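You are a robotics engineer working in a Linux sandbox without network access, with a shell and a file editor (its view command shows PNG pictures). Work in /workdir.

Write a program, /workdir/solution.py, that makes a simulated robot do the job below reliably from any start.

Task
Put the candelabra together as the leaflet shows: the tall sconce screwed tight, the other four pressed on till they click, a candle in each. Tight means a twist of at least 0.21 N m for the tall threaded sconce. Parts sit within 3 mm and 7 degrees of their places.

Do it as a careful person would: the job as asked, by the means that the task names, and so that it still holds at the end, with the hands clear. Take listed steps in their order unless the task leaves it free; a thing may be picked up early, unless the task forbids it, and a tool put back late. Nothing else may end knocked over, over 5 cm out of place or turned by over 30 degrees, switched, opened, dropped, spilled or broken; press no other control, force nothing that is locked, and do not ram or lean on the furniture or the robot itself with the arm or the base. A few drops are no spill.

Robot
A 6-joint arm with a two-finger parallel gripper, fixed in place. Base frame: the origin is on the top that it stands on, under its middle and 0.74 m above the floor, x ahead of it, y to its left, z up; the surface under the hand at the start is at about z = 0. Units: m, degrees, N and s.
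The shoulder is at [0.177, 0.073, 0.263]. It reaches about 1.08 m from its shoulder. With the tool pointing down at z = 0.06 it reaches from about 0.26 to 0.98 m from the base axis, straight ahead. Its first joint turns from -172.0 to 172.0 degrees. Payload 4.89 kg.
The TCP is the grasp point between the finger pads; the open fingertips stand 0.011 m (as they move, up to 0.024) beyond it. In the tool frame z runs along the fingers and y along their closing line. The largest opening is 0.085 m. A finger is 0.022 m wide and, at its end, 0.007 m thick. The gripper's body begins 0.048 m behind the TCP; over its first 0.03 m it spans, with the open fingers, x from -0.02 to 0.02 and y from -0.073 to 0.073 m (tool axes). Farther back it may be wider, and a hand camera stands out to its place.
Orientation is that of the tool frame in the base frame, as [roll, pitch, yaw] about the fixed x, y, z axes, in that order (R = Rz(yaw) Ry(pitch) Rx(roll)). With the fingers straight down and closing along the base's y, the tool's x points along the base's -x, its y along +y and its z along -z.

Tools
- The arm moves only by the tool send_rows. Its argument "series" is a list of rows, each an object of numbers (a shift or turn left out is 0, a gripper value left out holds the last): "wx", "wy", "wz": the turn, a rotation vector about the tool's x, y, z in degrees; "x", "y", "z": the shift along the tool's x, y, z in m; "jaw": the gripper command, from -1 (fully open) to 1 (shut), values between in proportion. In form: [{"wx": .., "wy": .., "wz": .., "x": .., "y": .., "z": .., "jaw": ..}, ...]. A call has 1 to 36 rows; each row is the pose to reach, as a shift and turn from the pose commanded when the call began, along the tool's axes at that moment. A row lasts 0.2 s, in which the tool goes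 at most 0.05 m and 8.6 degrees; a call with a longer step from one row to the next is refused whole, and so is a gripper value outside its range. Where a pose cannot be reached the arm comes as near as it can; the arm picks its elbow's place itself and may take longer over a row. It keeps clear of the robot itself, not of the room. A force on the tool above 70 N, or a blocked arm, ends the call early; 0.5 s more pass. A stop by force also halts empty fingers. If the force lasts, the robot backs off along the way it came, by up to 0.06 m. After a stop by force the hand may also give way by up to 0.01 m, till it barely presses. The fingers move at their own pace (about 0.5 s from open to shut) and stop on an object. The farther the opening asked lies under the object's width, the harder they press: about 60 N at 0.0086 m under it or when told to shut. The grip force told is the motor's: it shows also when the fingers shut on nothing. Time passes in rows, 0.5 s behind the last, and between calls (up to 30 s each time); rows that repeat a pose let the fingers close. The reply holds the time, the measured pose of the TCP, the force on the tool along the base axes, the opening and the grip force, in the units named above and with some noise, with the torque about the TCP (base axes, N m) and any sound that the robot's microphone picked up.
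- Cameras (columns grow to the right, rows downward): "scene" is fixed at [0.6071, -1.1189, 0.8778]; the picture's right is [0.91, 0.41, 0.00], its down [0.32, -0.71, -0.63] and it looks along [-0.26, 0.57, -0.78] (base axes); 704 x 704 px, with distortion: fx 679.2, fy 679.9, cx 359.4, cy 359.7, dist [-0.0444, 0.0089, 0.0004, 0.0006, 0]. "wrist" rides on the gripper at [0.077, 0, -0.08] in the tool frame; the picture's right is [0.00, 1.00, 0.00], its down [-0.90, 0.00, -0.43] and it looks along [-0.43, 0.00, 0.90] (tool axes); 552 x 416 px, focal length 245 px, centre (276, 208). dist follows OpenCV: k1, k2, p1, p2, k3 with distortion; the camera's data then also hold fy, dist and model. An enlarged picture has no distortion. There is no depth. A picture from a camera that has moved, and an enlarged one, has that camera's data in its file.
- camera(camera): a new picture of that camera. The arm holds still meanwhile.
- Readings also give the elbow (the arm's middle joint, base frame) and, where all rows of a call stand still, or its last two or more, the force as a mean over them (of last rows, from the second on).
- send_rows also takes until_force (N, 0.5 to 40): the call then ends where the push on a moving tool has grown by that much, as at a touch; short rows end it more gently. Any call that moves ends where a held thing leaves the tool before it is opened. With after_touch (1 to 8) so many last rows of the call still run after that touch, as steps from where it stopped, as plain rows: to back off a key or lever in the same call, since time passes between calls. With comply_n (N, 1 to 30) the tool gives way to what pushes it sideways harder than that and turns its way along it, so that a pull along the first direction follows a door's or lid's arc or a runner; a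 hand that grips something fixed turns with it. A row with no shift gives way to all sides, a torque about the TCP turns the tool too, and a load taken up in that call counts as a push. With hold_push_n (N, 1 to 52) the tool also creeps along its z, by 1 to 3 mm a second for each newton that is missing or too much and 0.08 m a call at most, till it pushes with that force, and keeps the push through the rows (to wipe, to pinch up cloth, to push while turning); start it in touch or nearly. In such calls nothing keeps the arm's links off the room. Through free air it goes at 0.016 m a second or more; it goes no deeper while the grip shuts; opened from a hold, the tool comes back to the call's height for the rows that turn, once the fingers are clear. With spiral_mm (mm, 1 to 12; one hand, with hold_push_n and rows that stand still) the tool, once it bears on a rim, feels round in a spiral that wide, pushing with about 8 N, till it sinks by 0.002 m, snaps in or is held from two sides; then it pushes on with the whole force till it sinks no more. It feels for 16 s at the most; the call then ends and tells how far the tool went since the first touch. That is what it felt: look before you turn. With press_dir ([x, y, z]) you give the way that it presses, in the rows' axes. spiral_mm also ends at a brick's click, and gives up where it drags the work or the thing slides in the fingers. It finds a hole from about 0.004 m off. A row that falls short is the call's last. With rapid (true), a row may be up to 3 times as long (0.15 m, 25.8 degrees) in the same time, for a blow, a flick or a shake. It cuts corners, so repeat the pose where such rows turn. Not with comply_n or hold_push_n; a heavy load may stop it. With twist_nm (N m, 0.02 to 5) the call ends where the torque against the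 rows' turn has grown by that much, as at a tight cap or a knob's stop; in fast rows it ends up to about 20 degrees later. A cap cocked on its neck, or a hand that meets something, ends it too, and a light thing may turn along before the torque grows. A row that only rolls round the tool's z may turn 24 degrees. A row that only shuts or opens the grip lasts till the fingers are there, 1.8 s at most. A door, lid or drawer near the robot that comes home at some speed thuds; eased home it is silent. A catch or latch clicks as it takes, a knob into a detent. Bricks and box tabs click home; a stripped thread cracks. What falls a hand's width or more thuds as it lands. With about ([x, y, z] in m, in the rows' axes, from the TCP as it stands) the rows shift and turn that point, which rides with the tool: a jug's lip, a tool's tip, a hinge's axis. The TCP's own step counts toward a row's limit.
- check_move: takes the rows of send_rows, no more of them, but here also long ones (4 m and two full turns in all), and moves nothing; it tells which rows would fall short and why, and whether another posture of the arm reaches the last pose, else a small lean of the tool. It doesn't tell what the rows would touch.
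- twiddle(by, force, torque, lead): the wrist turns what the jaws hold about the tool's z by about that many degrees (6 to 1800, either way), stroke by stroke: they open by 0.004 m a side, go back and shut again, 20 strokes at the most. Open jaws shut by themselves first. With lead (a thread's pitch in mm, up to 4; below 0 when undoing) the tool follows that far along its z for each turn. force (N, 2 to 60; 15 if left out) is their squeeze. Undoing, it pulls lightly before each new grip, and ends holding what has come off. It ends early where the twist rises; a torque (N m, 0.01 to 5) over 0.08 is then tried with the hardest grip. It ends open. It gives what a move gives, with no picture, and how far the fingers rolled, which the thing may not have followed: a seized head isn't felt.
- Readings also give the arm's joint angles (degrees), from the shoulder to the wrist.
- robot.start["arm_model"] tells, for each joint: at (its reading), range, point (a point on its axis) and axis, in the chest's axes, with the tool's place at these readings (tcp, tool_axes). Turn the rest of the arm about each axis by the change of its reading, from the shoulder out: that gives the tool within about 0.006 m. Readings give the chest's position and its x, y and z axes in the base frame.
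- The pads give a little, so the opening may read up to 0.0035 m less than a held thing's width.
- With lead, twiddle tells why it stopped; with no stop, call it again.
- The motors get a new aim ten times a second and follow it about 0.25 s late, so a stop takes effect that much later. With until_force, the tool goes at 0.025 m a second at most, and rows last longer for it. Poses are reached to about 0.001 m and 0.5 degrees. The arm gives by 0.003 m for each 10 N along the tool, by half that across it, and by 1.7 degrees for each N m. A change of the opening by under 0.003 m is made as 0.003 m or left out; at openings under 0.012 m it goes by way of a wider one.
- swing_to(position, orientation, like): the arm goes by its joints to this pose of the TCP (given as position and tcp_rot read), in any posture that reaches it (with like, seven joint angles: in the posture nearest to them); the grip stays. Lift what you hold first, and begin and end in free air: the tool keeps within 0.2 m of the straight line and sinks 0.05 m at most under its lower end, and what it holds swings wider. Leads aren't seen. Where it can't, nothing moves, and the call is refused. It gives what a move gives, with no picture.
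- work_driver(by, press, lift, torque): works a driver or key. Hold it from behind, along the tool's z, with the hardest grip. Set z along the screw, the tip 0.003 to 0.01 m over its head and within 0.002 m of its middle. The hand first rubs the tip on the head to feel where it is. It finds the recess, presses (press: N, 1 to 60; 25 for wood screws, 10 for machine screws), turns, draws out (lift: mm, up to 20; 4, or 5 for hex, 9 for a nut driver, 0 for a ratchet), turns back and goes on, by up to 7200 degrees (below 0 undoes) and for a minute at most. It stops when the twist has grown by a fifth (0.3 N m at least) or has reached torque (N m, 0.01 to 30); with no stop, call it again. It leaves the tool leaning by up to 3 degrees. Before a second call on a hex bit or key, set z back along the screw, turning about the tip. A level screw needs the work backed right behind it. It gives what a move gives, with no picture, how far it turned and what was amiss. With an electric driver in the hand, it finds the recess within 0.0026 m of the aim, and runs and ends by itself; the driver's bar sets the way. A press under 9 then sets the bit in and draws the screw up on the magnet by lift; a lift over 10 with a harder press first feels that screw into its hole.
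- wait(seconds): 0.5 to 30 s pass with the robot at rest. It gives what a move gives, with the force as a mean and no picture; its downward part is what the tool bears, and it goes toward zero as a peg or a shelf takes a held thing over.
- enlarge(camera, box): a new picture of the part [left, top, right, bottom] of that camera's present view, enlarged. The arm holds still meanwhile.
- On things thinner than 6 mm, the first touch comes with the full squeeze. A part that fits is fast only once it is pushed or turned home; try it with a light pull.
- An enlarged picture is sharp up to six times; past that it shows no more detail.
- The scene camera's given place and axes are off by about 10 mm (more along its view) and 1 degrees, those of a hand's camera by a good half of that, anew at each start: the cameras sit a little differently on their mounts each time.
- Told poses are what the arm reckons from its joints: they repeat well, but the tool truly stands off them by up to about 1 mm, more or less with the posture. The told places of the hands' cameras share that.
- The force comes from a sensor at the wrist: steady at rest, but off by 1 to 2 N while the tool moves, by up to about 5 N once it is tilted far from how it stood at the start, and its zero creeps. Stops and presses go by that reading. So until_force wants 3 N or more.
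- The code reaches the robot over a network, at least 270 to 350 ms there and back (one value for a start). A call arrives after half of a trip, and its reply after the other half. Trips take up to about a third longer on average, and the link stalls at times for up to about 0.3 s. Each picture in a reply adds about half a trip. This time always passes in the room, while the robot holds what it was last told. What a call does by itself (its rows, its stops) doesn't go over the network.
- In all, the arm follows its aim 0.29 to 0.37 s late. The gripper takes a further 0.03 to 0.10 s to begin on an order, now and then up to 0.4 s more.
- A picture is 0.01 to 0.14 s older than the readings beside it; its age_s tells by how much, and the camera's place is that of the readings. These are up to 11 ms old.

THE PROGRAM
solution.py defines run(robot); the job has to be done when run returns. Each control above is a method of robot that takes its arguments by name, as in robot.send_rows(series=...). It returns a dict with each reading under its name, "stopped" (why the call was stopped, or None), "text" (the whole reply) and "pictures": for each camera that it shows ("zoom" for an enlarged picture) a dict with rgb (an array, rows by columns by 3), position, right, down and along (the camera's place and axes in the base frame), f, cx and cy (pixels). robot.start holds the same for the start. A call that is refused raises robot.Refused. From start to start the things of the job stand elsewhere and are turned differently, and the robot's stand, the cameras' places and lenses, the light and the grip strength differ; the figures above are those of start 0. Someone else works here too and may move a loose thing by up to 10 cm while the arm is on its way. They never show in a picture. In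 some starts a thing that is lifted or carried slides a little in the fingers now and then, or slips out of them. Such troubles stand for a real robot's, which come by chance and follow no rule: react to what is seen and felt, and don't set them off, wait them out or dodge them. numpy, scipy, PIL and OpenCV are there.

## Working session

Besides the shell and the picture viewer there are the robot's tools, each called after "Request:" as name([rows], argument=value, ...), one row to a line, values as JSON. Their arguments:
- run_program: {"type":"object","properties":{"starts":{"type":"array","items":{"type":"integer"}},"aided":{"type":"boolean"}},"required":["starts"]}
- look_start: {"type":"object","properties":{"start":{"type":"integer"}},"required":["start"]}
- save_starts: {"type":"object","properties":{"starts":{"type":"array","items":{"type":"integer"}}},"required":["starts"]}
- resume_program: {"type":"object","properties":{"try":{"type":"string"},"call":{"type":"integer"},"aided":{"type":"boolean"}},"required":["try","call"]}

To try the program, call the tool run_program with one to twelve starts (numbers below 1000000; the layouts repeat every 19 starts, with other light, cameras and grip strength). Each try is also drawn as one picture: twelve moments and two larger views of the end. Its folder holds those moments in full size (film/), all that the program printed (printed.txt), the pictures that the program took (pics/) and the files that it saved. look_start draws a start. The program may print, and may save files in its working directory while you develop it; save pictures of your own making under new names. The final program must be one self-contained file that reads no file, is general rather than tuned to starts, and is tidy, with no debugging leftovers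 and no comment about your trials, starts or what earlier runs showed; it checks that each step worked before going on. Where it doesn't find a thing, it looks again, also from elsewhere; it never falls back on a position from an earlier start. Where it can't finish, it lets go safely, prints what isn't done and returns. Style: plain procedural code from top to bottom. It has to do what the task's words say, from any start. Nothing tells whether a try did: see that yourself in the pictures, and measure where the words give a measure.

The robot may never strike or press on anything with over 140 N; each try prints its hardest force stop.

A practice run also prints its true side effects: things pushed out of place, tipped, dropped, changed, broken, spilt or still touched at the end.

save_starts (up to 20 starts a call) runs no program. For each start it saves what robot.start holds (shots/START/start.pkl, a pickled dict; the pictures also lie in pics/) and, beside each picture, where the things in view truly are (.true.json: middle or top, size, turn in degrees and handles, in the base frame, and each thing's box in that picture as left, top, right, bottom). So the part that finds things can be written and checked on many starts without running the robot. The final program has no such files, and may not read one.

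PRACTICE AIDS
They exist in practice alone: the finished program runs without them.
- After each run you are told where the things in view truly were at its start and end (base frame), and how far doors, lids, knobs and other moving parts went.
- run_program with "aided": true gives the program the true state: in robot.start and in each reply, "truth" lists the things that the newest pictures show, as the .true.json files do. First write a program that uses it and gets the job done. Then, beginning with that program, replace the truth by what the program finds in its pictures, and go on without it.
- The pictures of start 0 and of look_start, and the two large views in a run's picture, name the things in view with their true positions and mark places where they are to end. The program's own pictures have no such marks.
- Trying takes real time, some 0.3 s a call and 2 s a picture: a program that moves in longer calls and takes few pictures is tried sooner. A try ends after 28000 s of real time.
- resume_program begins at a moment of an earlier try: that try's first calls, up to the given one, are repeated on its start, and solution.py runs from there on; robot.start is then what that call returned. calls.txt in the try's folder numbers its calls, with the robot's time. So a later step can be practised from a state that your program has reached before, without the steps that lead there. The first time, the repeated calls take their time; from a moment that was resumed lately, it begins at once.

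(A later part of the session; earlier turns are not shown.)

```bash
cd /workdir && wc -l src/*.py && cat src/a_geometry.py src/b_arm.py
```

```text
  206 src/a_geometry.py
  290 src/b_arm.py
   70 src/c_vision.py
   98 src/d_measure.py
  145 src/e_find.py
  216 src/f_survey.py
  157 src/g_plan.py
  319 src/h_steps.py
   91 src/z_dev.py
 1592 total
"""Put the candelabra together: foot, long arm, bead, short arm, tall sconce, drip sconces, candles.

Parts are found by colour and measured by fitting their shapes to the edges in the wrist camera's
pictures. Every move is checked against a model of what stands on the table. Poses are 4 x 4
matrices in the base frame; a part's z runs up its axis from the middle of its underside.
"""
from functools import cache

import cv2
import numpy as np
from scipy.spatial.transform import Rotation

MM = 0.001
UP = np.array([0.0, 0.0, 1.0])


class Record:
    """A plain bundle of named values."""

    def __init__(self, **values):
        self.__dict__.update(values)


# ---------------------------------------------------------------- poses

def pose(position=(0, 0, 0), rotvec=(0, 0, 0)):
    """A pose, or a stack of poses, from positions and rotation vectors in radians."""
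    position, rotvec = np.broadcast_arrays(np.array(position, float), np.array(rotvec, float))
    T = np.zeros(position.shape[:-1] + (4, 4))
    T[..., :3, :3] = Rotation.from_rotvec(rotvec.copy()).as_matrix()
    T[..., :3, 3] = position
    T[..., 3, 3] = 1
    return T


def shift(x=0.0, y=0.0, z=0.0):
    return pose(np.stack(np.broadcast_arrays(x, y, z), -1))


def turn(axis, degrees):
    return pose(rotvec=np.multiply.outer(np.radians(degrees), np.eye(3)['xyz'.index(axis)]))


def inverse(T):
    return np.linalg.inv(T)


def apply(T, points):
    return points @ np.swapaxes(T[..., :3, :3], -1, -2) + T[..., None, :3, 3]


def rotvec_of(T):
    return Rotation.from_matrix(T[..., :3, :3]).as_rotvec()


def norm(vectors):
    return np.linalg.norm(vectors, axis=-1)


def dot(a, b):
    return np.sum(a * b, -1)


def angle_between(a, b):
    return np.degrees(np.arctan2(norm(np.cross(a, b)), dot(a, b)))


def tilt_of(T):
    return angle_between(T[..., :3, 2], UP)


def levelled(T):
    """The pose turned about its own z until its y is level."""
    return T @ turn('z', np.degrees(np.arctan2(-T[2, 1], -T[2, 0])))


def grid(*ranges):
    """Every combination of the given values, as one flat array per range."""
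    return [values.ravel() for values in np.meshgrid(*ranges, indexing='ij')]


# ---------------------------------------------------------------- shapes (sizes in mm)

def lathe(profile, x=0.0, sides=32):
    """Rings of a turned body; the profile (radius, height) runs up its outside."""
    a = np.arange(sides) * 2 * np.pi / sides
    grow = 2 / (1 + np.cos(np.pi / sides))
    return MM * np.array([np.c_[x + grow * r * np.cos(a), grow * r * np.sin(a), np.full(sides, z)]
                          for r, z in profile])


def prism(profile, x=0.0, y=0.0):
    """Rings of a square-cornered body; the profile is (half length, half width, height)."""
    return MM * np.array([[[x + a, y + b, z], [x - a, y + b, z], [x - a, y - b, z], [x + a, y - b, z]]
                          for a, b, z in profile])


def cuboid(a, b, low, high, x=0.0, y=0.0):
    return prism([(0, 0, low), (a, b, low), (a, b, high), (0, 0, high)], x, y)


def make_mesh(*bodies):
    """Faces of the bodies, and their edges with the two faces that meet there."""
    quads, ends, faces, flat = [], [], [], []
    for rings in bodies:
        after = np.roll(rings, -1, 1)
        q = np.stack([rings[:-1], after[:-1], after[1:], rings[1:]], 2)
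        ids = sum(map(len, quads)) + np.arange(q.shape[0] * q.shape[1]).reshape(q.shape[:2])
        quads.append(q.reshape(-1, 4, 3))
        flat.append(np.full(ids.size, 0.99 if rings.shape[1] == 4 else 0.5))
        for axis, corner in ((0, 1), (1, 3)):
            ends.append(q[:, :, [0, corner]].reshape(-1, 2, 3))
            faces.append(np.c_[ids.ravel(), np.roll(ids, 1, axis).ravel()])
    quads, ends, faces, flat = map(np.concatenate, (quads, ends, faces, flat))
    normals = np.cross(quads[:, 2] - quads[:, 0], quads[:, 3] - quads[:, 1])
    normals /= norm(normals)[:, None] + 1e-15
    real = norm(ends[:, 0] - ends[:, 1]) > 1e-6
    ends, faces = ends[real], faces[real]
    corners = quads[:, 0]
    middle = (corners.min(0) + corners.max(0)) / 2
    return Record(bodies=bodies, quads=quads, normals=normals, ends=ends, faces=faces, corners=corners, middle=middle,
                  radius=norm(corners - middle).max(), round=bodies[0].shape[1] > 4,
                  bands=[rings[k:k + 2].reshape(-1, 3) for rings in bodies for k in range(len(rings) - 1)],
                  sharp=dot(normals[faces[:, 0]], normals[faces[:, 1]]) < flat[faces[:, 0]])


def rod(radius, low, high, x=0.0, y=0.0):
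    """A solid for collision checks: middle, half sizes and the rounding of its upright edges."""
    return MM * np.array([x, y, (low + high) / 2, radius, radius, (high - low) / 2, radius])


def box(a, b, low, high, x=0.0, y=0.0):
    return MM * np.array([x, y, (low + high) / 2, a, b, (high - low) / 2, 0])


def solid_distance(solid, points):
    q = np.abs(points - solid[:3]) - solid[3:6]
    x, y = q[..., 0] + solid[6], q[..., 1] + solid[6]
    side = np.hypot(np.maximum(x, 0), np.maximum(y, 0)) + np.minimum(np.maximum(x, y), 0) - solid[6]
    return np.hypot(np.maximum(side, 0), np.maximum(q[..., 2], 0)) + np.minimum(np.maximum(side, q[..., 2]), 0)


def solid_points(solid, spacing):
    """Points spread over the surface of a solid."""
    points = np.column_stack(grid(*[np.linspace(-1, 1, int(np.ceil(2 * h / spacing)) + 1) for h in solid[3:6]]))
    points = points[np.abs(points).max(1) == 1]
    if solid[6]:
        points[:, :2] *= (np.abs(points[:, :2]).max(1) / (norm(points[:, :2]) + 1e-9))[:, None]
    return solid[:3] + points * solid[3:6]


def cross_arm(name, half, pin, depth):
    bar = prism([(6.35, 6.35, 0), (half, 12, 0), (half, 12, 10), (6.35, 6.35, 10), (6.35, 6.35, 0)])
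    pins = [lathe([(0, 10), (2.8, 10), (2.8, 17), (0, 17)], x, 12) for x in (pin, -pin)]
    return Record(name=name, colour='iron', holds=[(24, 0, 10, 0), (24, 2.5, 12.5, 10), (24, 2.5, 12.5, -10)],
                  symmetry=180, rests=(0,), depth=depth, slack=3, pin=pin, mesh=make_mesh(bar, *pins),
                  solids=[box(half, 12, 0, 10), rod(3, 10, 17, pin), rod(3, 10, 17, -pin)])


POST = Record(mesh=make_mesh(prism([(0, 0, 56), (6, 6, 56), (6, 6, 104), (3.5, 3.5, 108), (0, 0, 108)])))

# For each part: its holds (a width, the heights between which the pads bear, and the roll of the closing
# line; the first hold is for fitting it), the step of the turns about its axis that leave it the same,
# the tilts at which it rests on a flat top, how deep it goes onto its seat, and how far above the seat
# it may come to bear when it is rightly on.
FOOT = Record(
    name='foot', colour='iron', holds=[(12, 60, 100, 0)], symmetry=90, rests=(0,),
    mesh=make_mesh(lathe([(0, 0), (75, 0), (75, 7.6), (45, 11), (22.5, 16.5), (11.3, 27.5), (16.9, 41.7),
                          (11.6, 49.6), (18, 52.7), (18, 56), (0, 56)], sides=48), *POST.mesh.bodies,
                   lathe([(0, 108), (4, 108), (4, 119), (3, 120), (0, 120)], sides=16)),
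    solids=[rod(75, 0, 10), rod(45, 10, 17), rod(19, 17, 56), box(6, 6, 56, 120)])
LONG_ARM = cross_arm('long arm', 122, 110, 64)
SHORT_ARM = cross_arm('short arm', 88, 76, 22)
BEAD = Record(
    name='bead', colour='oak', holds=[(38, 6, 26, 0), (32, 4, 28, 90), (32, 4, 28, -90)], symmetry=15,
    rests=(0, 90), depth=54, slack=3,
    mesh=make_mesh(lathe([(9.9, 0), (13.9, 0), (18.7, 8), (19.4, 16), (18.7, 24), (13.9, 32), (9.9, 32), (9.9, 0)])),
    solids=[rod(19.4, 0, 32)])
TALL_SCONCE = Record(
    name='tall sconce', colour='brass', holds=[(28.8, 14, 42, 0), (42, 9, 33, 90), (42, 9, 33, -90)], symmetry=15,
    rests=(0, 90, 180), depth=12, slack=10,
    mesh=make_mesh(lathe([(0, 12), (5, 12), (5, 0), (12, 0), (12, 4), (14.5, 8.3), (14.5, 42), (11.9, 42),
                          (11.9, 18.5), (0, 18.5)])),
    solids=[rod(14.5, 0, 42)])
DRIP_SCONCE = Record(
    name='drip sconce', colour='brass', holds=[(27.5, 13.5, 33, 0), (46, 3, 22, 0)], symmetry=15,
    rests=(0, 47, 115, 180), depth=7, slack=4,
    mesh=make_mesh(lathe([(0, 0), (11, 0), (11, 6.7), (23.1, 12), (23.1, 13), (13.7, 11), (13.7, 33), (12, 33),
                          (12, 10), (0, 10)])),
    solids=[rod(11, 0, 7), rod(17, 7, 10), rod(23, 10, 13), rod(13.7, 13, 33)])
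CANDLE = Record(
    name='candle', colour='wax', holds=[(20.8, 66, 95, 0)], symmetry=15, rests=(0, 90), depth=21, slack=4,
    mesh=make_mesh(lathe([(0, 0), (10.4, 0), (10.4, 95), (8, 100.5), (3, 104), (0, 104)])),
    solids=[rod(10.4, 0, 110)])
PARTS = (FOOT, LONG_ARM, SHORT_ARM, CANDLE, DRIP_SCONCE, TALL_SCONCE, BEAD)

# The felt board with its candle rack (at its +x end) and pegs, the leaflet, and the robot's own stand.
BOARD = Record(
    name='board', colour='felt', rests=(0,), mesh=make_mesh(cuboid(400, 125, 0, 9), cuboid(85, 55, 9, 35, 275, -52.5)),
    solids=[box(400, 125, 0, 9), box(86, 56, 9, 35, 275, -52.5)]
    + [rod(3, 9, 16, x, y) for x, y in ((-285, -10), (-165, -85), (-245, -85), (-325, -85))],
    holes=MM * np.array([(215, -85, 13), (275, -85, 13), (335, -85, 13), (245, -20, 13), (305, -20, 13)]))
LEAFLET = Record(name='leaflet', lean=28, mesh=make_mesh(cuboid(210, 0.5, 0, 310)), solids=[box(215, 52, 0, 313, 0, 48)])
STAND = Record(
    name='stand', mesh=make_mesh(cuboid(150, 160, 68, 102, 5, -59), lathe([(0, 102), (80, 102), (80, 330), (0, 330)], 60)),
    solids=[box(150, 160, 66, 103, 5, -59), rod(80, 103, 330, 60), rod(28, 103, 1200, -88, -168)])


# ---------------------------------------------------------------- the arm and the hand

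SHOULDER = np.array([0.06, 0.0, 0.263])
UPPER_ARM, FOREARM, ARM_OFFSET, WRIST_LINK, HAND_LENGTH = 0.425, 0.3922, 0.1333, 0.1, 0.242
JOINT_LOW = np.radians([-166, -90, 3, -60, 22, -170])
JOINT_HIGH = np.radians([166, 108, 157, 265, 158, 170])
SPARE_LOW, SPARE_HIGH = np.radians([[2, 2, 12, 2, 2, 3], [2, 2, 2, 2, 2, 3]])
JOINT_WEIGHTS = np.array([1, 1, 1, 0.6, 0.6, 0.3])
LINK_RADII = np.r_[np.full(6, 0.062), np.linspace(0.06, 0.047, 10), np.full(15, 0.047)]
OPEN = 0.085
CAMERA = shift(0.077, 0, -0.0795) @ turn('y', -25.48) @ turn('z', 90)


def joints_for(T):
    """The six joint angles for tool poses, elbow up; not a number where a pose is out of reach."""
    along, across = T[..., :3, 2], T[..., :3, 0]
    wrist = T[..., :3, 3] - HAND_LENGTH * along - SHOULDER
    with np.errstate(invalid='ignore', divide='ignore'):
        pan = np.arctan2(wrist[..., 1], wrist[..., 0]) - np.arcsin(ARM_OFFSET / norm(wrist[..., :2]))
        ahead = np.stack([np.cos(pan), np.sin(pan), 0 * pan], -1)
        side = np.cross(UP, ahead)
        link = np.cross(side, along)
        link /= norm(link)[..., None]
        end = wrist + WRIST_LINK * link
        x, z = dot(end, ahead), end[..., 2]
        elbow = np.arccos((x * x + z * z - UPPER_ARM ** 2 - FOREARM ** 2) / (2 * UPPER_ARM * FOREARM))
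        lift = np.arctan2(x, z) - np.arctan2(FOREARM * np.sin(elbow), UPPER_ARM + FOREARM * np.cos(elbow))
        pitch = lift + elbow - np.arctan2(link[..., 2], -dot(link, ahead))
        roll = np.arctan2(dot(np.cross(link, across), along), dot(link, across))
        return np.stack([pan, lift, elbow, pitch, np.arccos(dot(side, along)), roll], -1)


def in_reach(q, spare=1.0):
    return ((q > JOINT_LOW + spare * SPARE_LOW) & (q < JOINT_HIGH - spare * SPARE_HIGH)).all(-1)


def arm_frames(q):
    """Frames at the shoulder, the elbow, the two wrist joints and the TCP."""
    q = np.degrees(np.moveaxis(q, -1, 0))
    shoulder = pose(SHOULDER) @ turn('z', q[0]) @ turn('y', q[1])
    elbow = shoulder @ shift(z=UPPER_ARM) @ turn('y', q[2])
    first = elbow @ shift(z=FOREARM) @ turn('y', -q[3])
    second = first @ shift(WRIST_LINK, ARM_OFFSET) @ turn('x', 90 - q[4])
    return shoulder, elbow, first, second, second @ turn('z', -q[5]) @ turn('y', 180) @ shift(z=HAND_LENGTH)


def link_points(q):
    """Points along the middles of the upper arm, the forearm and the wrist."""
    shoulder, elbow, first, second, _ = arm_frames(q)
    return np.concatenate([
        apply(shoulder, np.linspace([0, 0.138, 0.2], [0, 0.138, UPPER_ARM], 6)),
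        apply(elbow, np.linspace([0, 0, 0], [0, 0, FOREARM], 10)),
        apply(first, np.linspace([0, -0.02, 0], [0, ARM_OFFSET, 0], 6)),
        apply(second, np.linspace([-WRIST_LINK - 0.02, 0, 0], [0, 0, 0], 5)),
        apply(second, np.linspace([0, 0, 0.02], [0, 0, -0.07], 4))], -2)


def fingertip(width):
    """How far the fingertips stand beyond the TCP."""
    return MM * np.interp(width / MM, [12, 25, 40, 60, 85], [25.1, 25.0, 23.6, 19.8, 11.5])


def finger_solids(width):
    y, tip = width / MM / 2, fingertip(width) / MM
    return [solid for s in (1, -1) for solid in (box(11, 3.7, tip - 37.5, tip, 0, s * (y + 3.7)),
                                                 box(11, 3.3, tip - 45, tip - 7, 0, s * (y + 10.7)),
                                                 box(19, 15, tip - 62, tip - 37, 0, s * (y + 15)))]


BODY_SOLIDS = [box(20, 72, -95, -48), rod(42, -170, -82), box(16, 17, -122, -83, -40), box(16, 17, -116, -80, 81)]
BODY_POINTS = np.concatenate([solid_points(solid, 16 * MM) for solid in BODY_SOLIDS])


def hand_points(width):
    """Points on the hand in the tool frame, and the gap that each should keep beyond the least."""
    fingers = np.concatenate([solid_points(solid, spacing * MM)
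                              for solid, spacing in zip(finger_solids(width), (6, 8, 12) * 2)])
    points = np.concatenate([fingers, BODY_POINTS])
    return points, np.interp(fingertip(width) - points[:, 2], [0.03, 0.07], [0, 0.005])


def distance_to(things, points, cap=0.06):
    """Distance from points to the table and the given things, up to a cap."""
    gap = np.minimum(points[..., 2], cap)
    flat, least = points.reshape(-1, 3), gap.reshape(-1)
    for thing in things:
        local = (flat - thing.T[:3, 3]) @ thing.T[:3, :3]
        solids = np.array(thing.kind.solids)
        low, high = (solids[:, :3] - solids[:, 3:6]).min(0) - cap, (solids[:, :3] + solids[:, 3:6]).max(0) + cap
        near = np.flatnonzero(((local > low) & (local < high)).all(1))
        for solid in solids if len(near) else ():
            least[near] = np.minimum(least[near], solid_distance(solid, local[near]))
    return gap


def load_points(kind):
    return np.concatenate([solid_points(solid, 14 * MM) for solid in kind.solids])


def clearance(things, poses, width, load=None):
    """For each tool pose the least gap from hand, arm and load (points in the tool frame) to the things."""
    q = joints_for(poses)
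    good = in_reach(q, 0)
    gap = np.full(len(poses), -1.0)
    if good.any():
        points, extra = hand_points(width)
        if load is not None:
            points, extra = np.concatenate([points, load]), np.r_[extra, np.zeros(len(load))]
        links = link_points(q[good])
        to_own_arm = norm(apply(poses[good], BODY_POINTS[::5])[:, :, None] - links[:, None, :16]).min((1, 2))
        gap[good] = np.min([(distance_to(things, apply(poses[good], points)) - extra).min(1),
                            (distance_to(things, links, 0.12) - LINK_RADII).min(1), np.sign(to_own_arm - 0.062)], 0)
    return gap


# ---------------------------------------------------------------- the model of what is where

def add_thing(job, kind, T):
    job.things.append(Record(kind=kind, T=T, parent=None))
    return job.things[-1]


def middle_of(thing):
    return apply(thing.T, thing.kind.mesh.middle)[0]


def things_of(job, kind):
    return [thing for thing in job.things if thing.kind is kind]


def obstacles(job, *besides):
    return [thing for thing in job.things if thing not in (job.held, *besides)]


def loose_parts(job):
    return [thing for thing in obstacles(job, job.foot) if thing.kind in PARTS and not thing.parent]


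def forget(job, thing):
    """Drop a thing from the model and note where to look for it."""
    job.things.remove(thing)
    job.foot = None if thing is job.foot else job.foot
    job.lost_at.append(middle_of(thing) * [1, 1, 0])


def set_pose(job, thing, T):
    """Give a thing a new pose; what sits on it goes along."""
    for child in job.things:
        if child.parent is thing:
            set_pose(job, child, T @ inverse(thing.T) @ child.T)
    thing.T = T


# ---------------------------------------------------------------- moving

def tool_pose(job):
    return pose(job.reading['position'], Rotation.from_euler('xyz', job.reading['tcp_rot'], degrees=True).as_rotvec())


def held_points(job):
    return apply(job.grasp, load_points(job.held.kind)) if job.held else None


def take_reading(job, reading):
    """Keep the newest reading, and notice when a held part has left the fingers.

    The arm stands within half a step of its resolution from the commanded pose, which is reckoned
    along and held that near to the reading.
    """
    job.reading = reading
    tool = tool_pose(job)
    aim = tool if reading['stopped'] else job.aim
    job.aim = (pose(np.clip((aim - tool)[:3, 3], -0.6 * MM, 0.6 * MM)) @ tool
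               @ pose(rotvec=np.clip(rotvec_of(inverse(tool) @ aim), -0.005, 0.005)))
    job.clicked |= any(sound in str(reading.get('heard')) for sound in ('snap', 'click'))
    if job.held:
        job.held.T = tool @ job.grasp
        if reading['width'] < job.held_width - 5 * MM or 'left the' in (reading['stopped'] or ''):
            lost, job.held = job.held, None
            forget(job, lost)
            raise RuntimeError(f'the {lost.kind.name} slipped out of the fingers')
    return reading


def send(job, poses, **options):
    """Send tool poses as the rows of one call."""
    steps = inverse(job.aim) @ poses
    rows = [dict(zip(('x', 'y', 'z', 'wx', 'wy', 'wz'), values))
            for values in np.c_[steps[:, :3, 3], np.degrees(rotvec_of(steps))].round(6).tolist()]
    job.aim = poses[-1]
    return take_reading(job, job.robot.send_rows(series=rows, **options))


def set_fingers(job, width):
    take_reading(job, job.robot.send_rows(series=[{'jaw': float(np.clip(1 - 2 * width / OPEN, -1, 1))}]))


def straight_leg(start, end, count=200):
    share = np.linspace(0, 1, count)[:, None]
    return pose(share * (end - start)[:3, 3]) @ start @ pose(rotvec=share * rotvec_of(inverse(start) @ end))


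def joint_leg(start, end, count=500):
    return arm_frames(np.linspace(joints_for(start), joints_for(end), count))[-1]


def leg_rows(leg, step):
    """How many rows of at most this step (and a matching turn) it takes to reach each pose of a leg."""
    moves = inverse(leg[:-1]) @ leg[1:]
    return np.r_[0, np.cumsum(np.maximum(norm(moves[:, :3, 3]) / step, np.degrees(norm(rotvec_of(moves))) / 7))]


def follow(job, leg, step=0.04):
    """Go along a leg, starting and stopping softly."""
    rows = leg_rows(leg, step)
    calls = int(np.ceil(rows[-1] / 24 + 1e-9))
    for call in range(calls):
        count = int(np.ceil(rows[-1] / calls)) + 2
        pace = np.minimum(np.minimum(np.arange(count), np.arange(count)[::-1]) + 1, 3)
        at = (call + np.cumsum(pace) / pace.sum()) * rows[-1] / calls
        poses = leg[np.minimum(np.searchsorted(rows, at - 1e-9), len(leg) - 1)]
        reading = send(job, poses)
        if reading['stopped'] or norm((tool_pose(job) - poses[-1])[:3, 3]) > 0.012:
            raise RuntimeError(f"a move fell short ({reading['stopped']})")


def settle_at(job, goal):
    """Go straight to a pose nearby and correct until the tool stands there."""
    for _ in range(3):
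        if leg_rows(np.array([job.aim, goal]), 0.02)[-1] > 0.015:
            follow(job, straight_leg(job.aim, goal), 0.02)


def feel_to(job, goal, force):
    """Go slowly and straight towards a pose; tell whether a touch ended the move."""
    count = int(np.clip(np.ceil(leg_rows(np.array([job.aim, goal]), 4.5 * MM)[-1]), 1, 36))
    return bool(send(job, straight_leg(job.aim, goal, count + 1)[1:], until_force=force)['stopped'])


def drawn_in(T):
    """The pose, brought towards the shoulder as far as it takes to be in reach."""
    inward = np.r_[(SHOULDER - T[:3, 3])[:2], 0]
    options = pose(np.outer(np.arange(0, 0.3, 0.02), inward / norm(inward))) @ T
    return options[np.argmax(in_reach(joints_for(options), 0.5))]


def leg_is_clear(things, leg, width, load, straight):
    """A straight leg may stay as tight as its ends are; any other must soon leave them for free air."""
    rows = leg_rows(leg, 0.012)
    at = np.linspace(0, rows[-1], int(rows[-1]) + 2)
    poses = leg[np.searchsorted(rows, at - 1e-9)]
    gap = clearance(things, poses, width, load)
    if straight:
        need = min(gap[0], 0.012)
    else:
        need = np.minimum(np.minimum(gap[0] + 3 * MM * at, gap[-1] + 3 * MM * at[::-1]), 0.02)
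    return (gap > np.maximum(need - 1 * MM, -0.1)).all() and np.abs(np.diff(joints_for(poses), axis=0)).max() < 1


def find_route(job, start, goal, width, load):
    """Legs from start to goal: straight out, across by the joints as low as is clear, straight in."""
    things = obstacles(job)
    low = min(start[2, 3], goal[2, 3])
    detours = [[(0, 0, max(height - T[2, 3], 0), 0) for T in (start, goal)] for height in low + np.arange(0, 0.4, 0.04)]
    detours += list(np.random.default_rng(0).uniform([-0.12, -0.12, 0, 0], [0.12, 0.12, 0.25, 1], (60, 2, 4)))
    for detour in detours:
        first, last = (drawn_in(pose(way[:3]) @ T @ pose(rotvec=way[3] * np.cross(T[2, :3], UP)))
                       for way, T in zip(detour, (start, goal)))
        if not in_reach(joints_for(np.array([first, last])), 0).all():
            continue
        legs = [straight_leg(start, first), joint_leg(first, last), straight_leg(goal, last)]
        if all(leg_is_clear(things, legs[k], width, load, k != 1) for k in (0, 2, 1)):
            return [leg for leg in (legs[0], legs[1], legs[2][::-1]) if leg_rows(leg, 0.04)[-1] > 0.01]
    return None


def travel(job, goal):
    """Take the tool to a pose by a clear route; tell whether there was one."""
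    legs = find_route(job, job.aim, goal, job.reading['width'], held_points(job))
    for leg in legs or ():
        follow(job, leg, 0.02 if job.held and job.held.kind is FOOT else 0.04)
    return legs is not None


def go_to(job, goal):
    if not travel(job, goal):
        raise RuntimeError('there is no clear route')
    settle_at(job, goal)
```

```bash
cd /workdir && cat src/g_plan.py
```

```text
# ---------------------------------------------------------------- choosing grips and places

PLAY = 8 * MM
APPROACH = 0.075
HOVER = 0.06
MOST_TILT = 62


@cache
def grips_for(kind, hold):
    """Tool poses in a part's frame that grip it by this hold, with a cost for each."""
    width, low, high = MM * np.array(hold[:3])
    offsets = MM * np.array([0, -7, 7, -14, 14] if kind.mesh.round else [0, -25, 25, -50, 50, -75, 75])
    offset, lean, depth = grid(offsets, np.arange(-180, 180, 7.5), (1, 0.6, 0.2))
    aside, along = (offset, 0) if kind.mesh.round else (0, offset)
    pad = turn('y', 180 + lean) @ shift(aside, 0, depth * ((high - low) / 2 - 1.5 * MM))
    T = shift(along, 0, (low + high) / 2) @ turn('x', hold[3]) @ pad @ shift(z=-fingertip(width))
    way_in = shift(z=1) @ T[:, None] @ shift(z=-np.linspace(0, 0.03, 4))
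    gap = distance_to([Record(kind=kind, T=shift(z=1))], apply(way_in, hand_points(width + PLAY)[0])).min((1, 2))
    sound = (gap > 0.5 * MM) & (np.abs(aside * np.cos(np.radians(lean))) < 7.5 * MM) & ((np.abs(aside) < 8 * MM) | (hold[3] == 0))
    cost = np.abs(along) / 0.025 + np.abs(aside) / 0.005 + np.abs(lean) / 90 + 1.5 * (1 - depth)
    return Record(T=T[sound], width=width, central=offset[sound] == 0, cost=cost[sound])


def room_for_hand(things, poses, width, rise, margin):
    """Which tool poses leave room for the hand: there, straight above and on the way out along the fingers."""
    good = np.ones(len(poses), bool)
    moves = [(0, 0), *[(0, back) for back in (APPROACH, 0.05, 0.03, 0.012)], *[(up, 0) for up in np.linspace(rise, 0.012, 4)]]
    for up, back in moves:
        at = shift(z=up) @ poses[good] @ shift(z=-back)
        good[good] = in_reach(joints_for(at)) & (clearance(things, at, width) > (margin if up or back else 0.8 * MM))
    return good


def best_place(job, part, places, grip, width):
    """The best of the places for a part held by this grip, or None."""
    poses, others = places.poses @ grip, obstacles(job, part)
    q, near = joints_for(poses), joints_for(tool_pose(job))
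    cost = places.cost + 0.2 * np.abs(q - near) @ JOINT_WEIGHTS
    if places.final:
        entry = places.poses[0, :3, 3] + part.kind.depth * MM * UP
        cost += blocked_sight(job, shift(z=places.rise) @ poses, entry, 0.02) + (part.kind is TALL_SCONCE) * q[:, 5]
    usable = np.flatnonzero(in_reach(q) & (tilt_of(poses) > 180 - MOST_TILT))
    order = usable[np.argsort(cost[usable])][:96]
    for margin in (5 * MM, 1 * MM):
        for batch in np.array_split(order, len(order) // 12 + 1):
            for k in batch[room_for_hand(others, poses[batch], width + PLAY, places.rise, margin)]:
                if places.onward is None or room_for_hand(others, places.onward[k], width + PLAY, 0.03, -0.01).any():
                    return places.poses[k]
    return None


def plan_grip(job, part, places):
    """The best way to take a part so that the hand can also leave it at one of the places, or None."""
    kind, others = part.kind, obstacles(job, part)
    frames = (levelled(part.T) if kind.symmetry < 90 else part.T) @ turn('z', np.arange(0, 360, kind.symmetry))
    for hold in kind.holds[:(1 if places.final else 9) * bool(len(places.poses))]:
        grips, leads_on = grips_for(kind, hold), {}
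        spins, ids = grid(range(len(frames)), range(len(grips.T)))
        poses = frames[spins] @ grips.T[ids]
        q, tilt = joints_for(poses), 180 - tilt_of(poses)
        end_tilt = 180 - tilt_of(places.poses[[0, -1], None] @ grips.T).max(0)[ids]
        cost = (grips.cost[ids] + (tilt / 40) ** 2 + (end_tilt / 40) ** 2 + 4 * np.abs(poses[:, 2, 1])
                + 0.2 * np.abs(q - joints_for(tool_pose(job))) @ JOINT_WEIGHTS)
        usable = in_reach(q) & (np.maximum(tilt, end_tilt) < MOST_TILT)
        if places.final:
            usable &= grips.central[ids] & (end_tilt < (48 if kind is CANDLE else 5))
        order = np.flatnonzero(usable)[np.argsort(cost[usable])]
        for play, margin in ((PLAY, 5 * MM), (PLAY, 1 * MM), (PLAY / 2, 1 * MM)):
            for batch in np.array_split(order, len(order) // 24 + 1):
                for k in batch[room_for_hand(others, poses[batch], grips.width + play, 0.03, margin)]:
                    if ids[k] not in leads_on:
                        leads_on[ids[k]] = best_place(job, part, places, grips.T[ids[k]], grips.width) is not None
                    if leads_on[ids[k]]:
                        return Record(frame=frames[spins[k]], grip=grips.T[ids[k]], width=grips.width, play=play)
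    return None


def look_up(chart, points):
    cells = np.clip(np.rint((points + CHART_REACH) / CELL).astype(int), 0, len(chart) - 1)
    return chart[cells[..., 1], cells[..., 0]]


def chart_gaps(things):
    """For each cell of the chart, how far it is to the nearest of the things, seen from above."""
    outlines = [(apply(thing.T, solid_points(solid, 0.03))[:, :2] + CHART_REACH) / CELL
                for thing in things for solid in thing.kind.solids[thing.kind is BOARD:]]
    return CELL * cv2.distanceTransform(1 - paint(CHART.shape[:2], outlines), cv2.DIST_L2, 5)


def table_spots(job, room):
    """Poses spread over the table and the felt, this far from the table's edge at least."""
    spots = CHART[::2, ::2][job.table_room[::2, ::2] > room]
    return pose(spots + top_under(job, spots)[:, None] * UP)


def lies_flat(job, points):
    """Whether sets of points are wholly over the felt or wholly beside it."""
    beyond = beyond_felt(things_of(job, BOARD)[0], points)
    return (beyond.max(-1) < -3 * MM) | (beyond.min(-1) > 4 * MM)


def awkwardness(points):
    """A cost for points too near to the arm or too far from it for easy work."""
    return 10 * np.maximum(np.abs(norm((points - SHOULDER)[..., :2]) - 0.6) - 0.12, 0)


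def rest_places(job, part, tilt):
    """Free flat places where a part can be set down at this tilt, clear of where the candelabra will be."""
    kind = part.kind
    poses = (table_spots(job, 0.1)[::2, None] @ rest_poses(kind, tilt, np.arange(0, 360, 15))).reshape(-1, 4, 4)
    corners = kind.mesh.corners
    points = apply(poses, corners[::len(corners) // 16 | 1] if kind.mesh.round else load_points(kind)[::7])
    gap = look_up(chart_gaps(obstacles(job, part)), points).min(1)
    if job.foot:
        gap = np.minimum(gap, norm((points - job.foot.T[:3, 3])[..., :2]).min(1) - 0.135)
    spot, next_grip = poses[:, :3, 3], poses @ turn('y', 180 + min(tilt, 55) - tilt)
    cost = (50 * np.maximum(0.1 - gap, 0) + awkwardness(spot) + norm(spot - middle_of(part))
            + 0.2 * (top_under(job, spot) == 0) + 3 * (tilt > 0) * ~in_reach(joints_for(next_grip), 4))
    usable = lies_flat(job, points) & (gap > 0.03) & (look_up(job.table_room, points).min(1) > 0.05)
    poses, cost = poses[usable], cost[usable]
    if tilt:
        poses, cost = np.concatenate([poses, poses @ turn('z', 180)]), np.tile(cost, 2)
    return Record(poses=poses, cost=cost, rise=0.03, final=False)


def seat_places(seat):
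    poses = seat.on.part.T @ seat.offset @ turn('z', np.arange(0, 360, seat.kind.symmetry))
    return Record(poses=poses, cost=np.zeros(len(poses)), rise=seat.kind.depth * MM + HOVER, final=True)


def foot_place(job):
    """Where the foot should stand, its x along the long arm, and whether that is where it stands now.

    It has to stand flat to take the pressing, with every sconce in reach and the other things clear of
    the arms.
    """
    foot, gaps = job.foot, chart_gaps(obstacles(job, job.foot))
    poses = np.concatenate([foot.T @ turn('z', np.array([0, 90])),
                            (table_spots(job, 0.16)[:, None] @ turn('z', np.arange(0, 180, 15))).reshape(-1, 4, 4)])
    stays, spot = np.arange(len(poses)) < 2, poses[:, :3, 3]
    sconces = apply(poses, MM * np.array([(0, 0, 0), (LONG_ARM.pin, 0, 0), (-LONG_ARM.pin, 0, 0),
                                          (0, SHORT_ARM.pin, 0), (0, -SHORT_ARM.pin, 0)]))
    gap = (look_up(gaps, sconces) - [0.075, 0.023, 0.023, 0.023, 0.023]).min(1)
    way = look_up(gaps, np.linspace(foot.T[:3, 3], spot, 12)).min(0)
    cost = (60 * np.maximum(0.09 - gap, 0) + awkwardness(sconces).max(1) + 4 * norm(spot - foot.T[:3, 3])
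            + 4 * (way < min(0.085, look_up(gaps, foot.T[:3, 3]) - 0.005)) + (spot[:, 2] > foot.T[2, 3] + 6 * MM) - 3 * stays)
    rim = spot[:, None] + apply(turn('z', np.arange(0, 360, 15)), np.array([0.075, 0, 0]))[:, 0]
    usable = np.flatnonzero(lies_flat(job, rim) & (tilt_of(poses) < 1.5) & (gap > 0.025))
    upright = turn('z', np.arange(0, 360, 60)) @ turn('y', 180)
    for k in usable[np.argsort(cost[usable])][:200]:
        if all(room_for_hand(obstacles(job, foot), pose(sconce + 0.11 * UP) @ upright, 0.04, 0.2, 0.01).any()
               for sconce in sconces[k]):
            return poses[k], stays[k]
    raise RuntimeError('there is no room for the candelabra')
```

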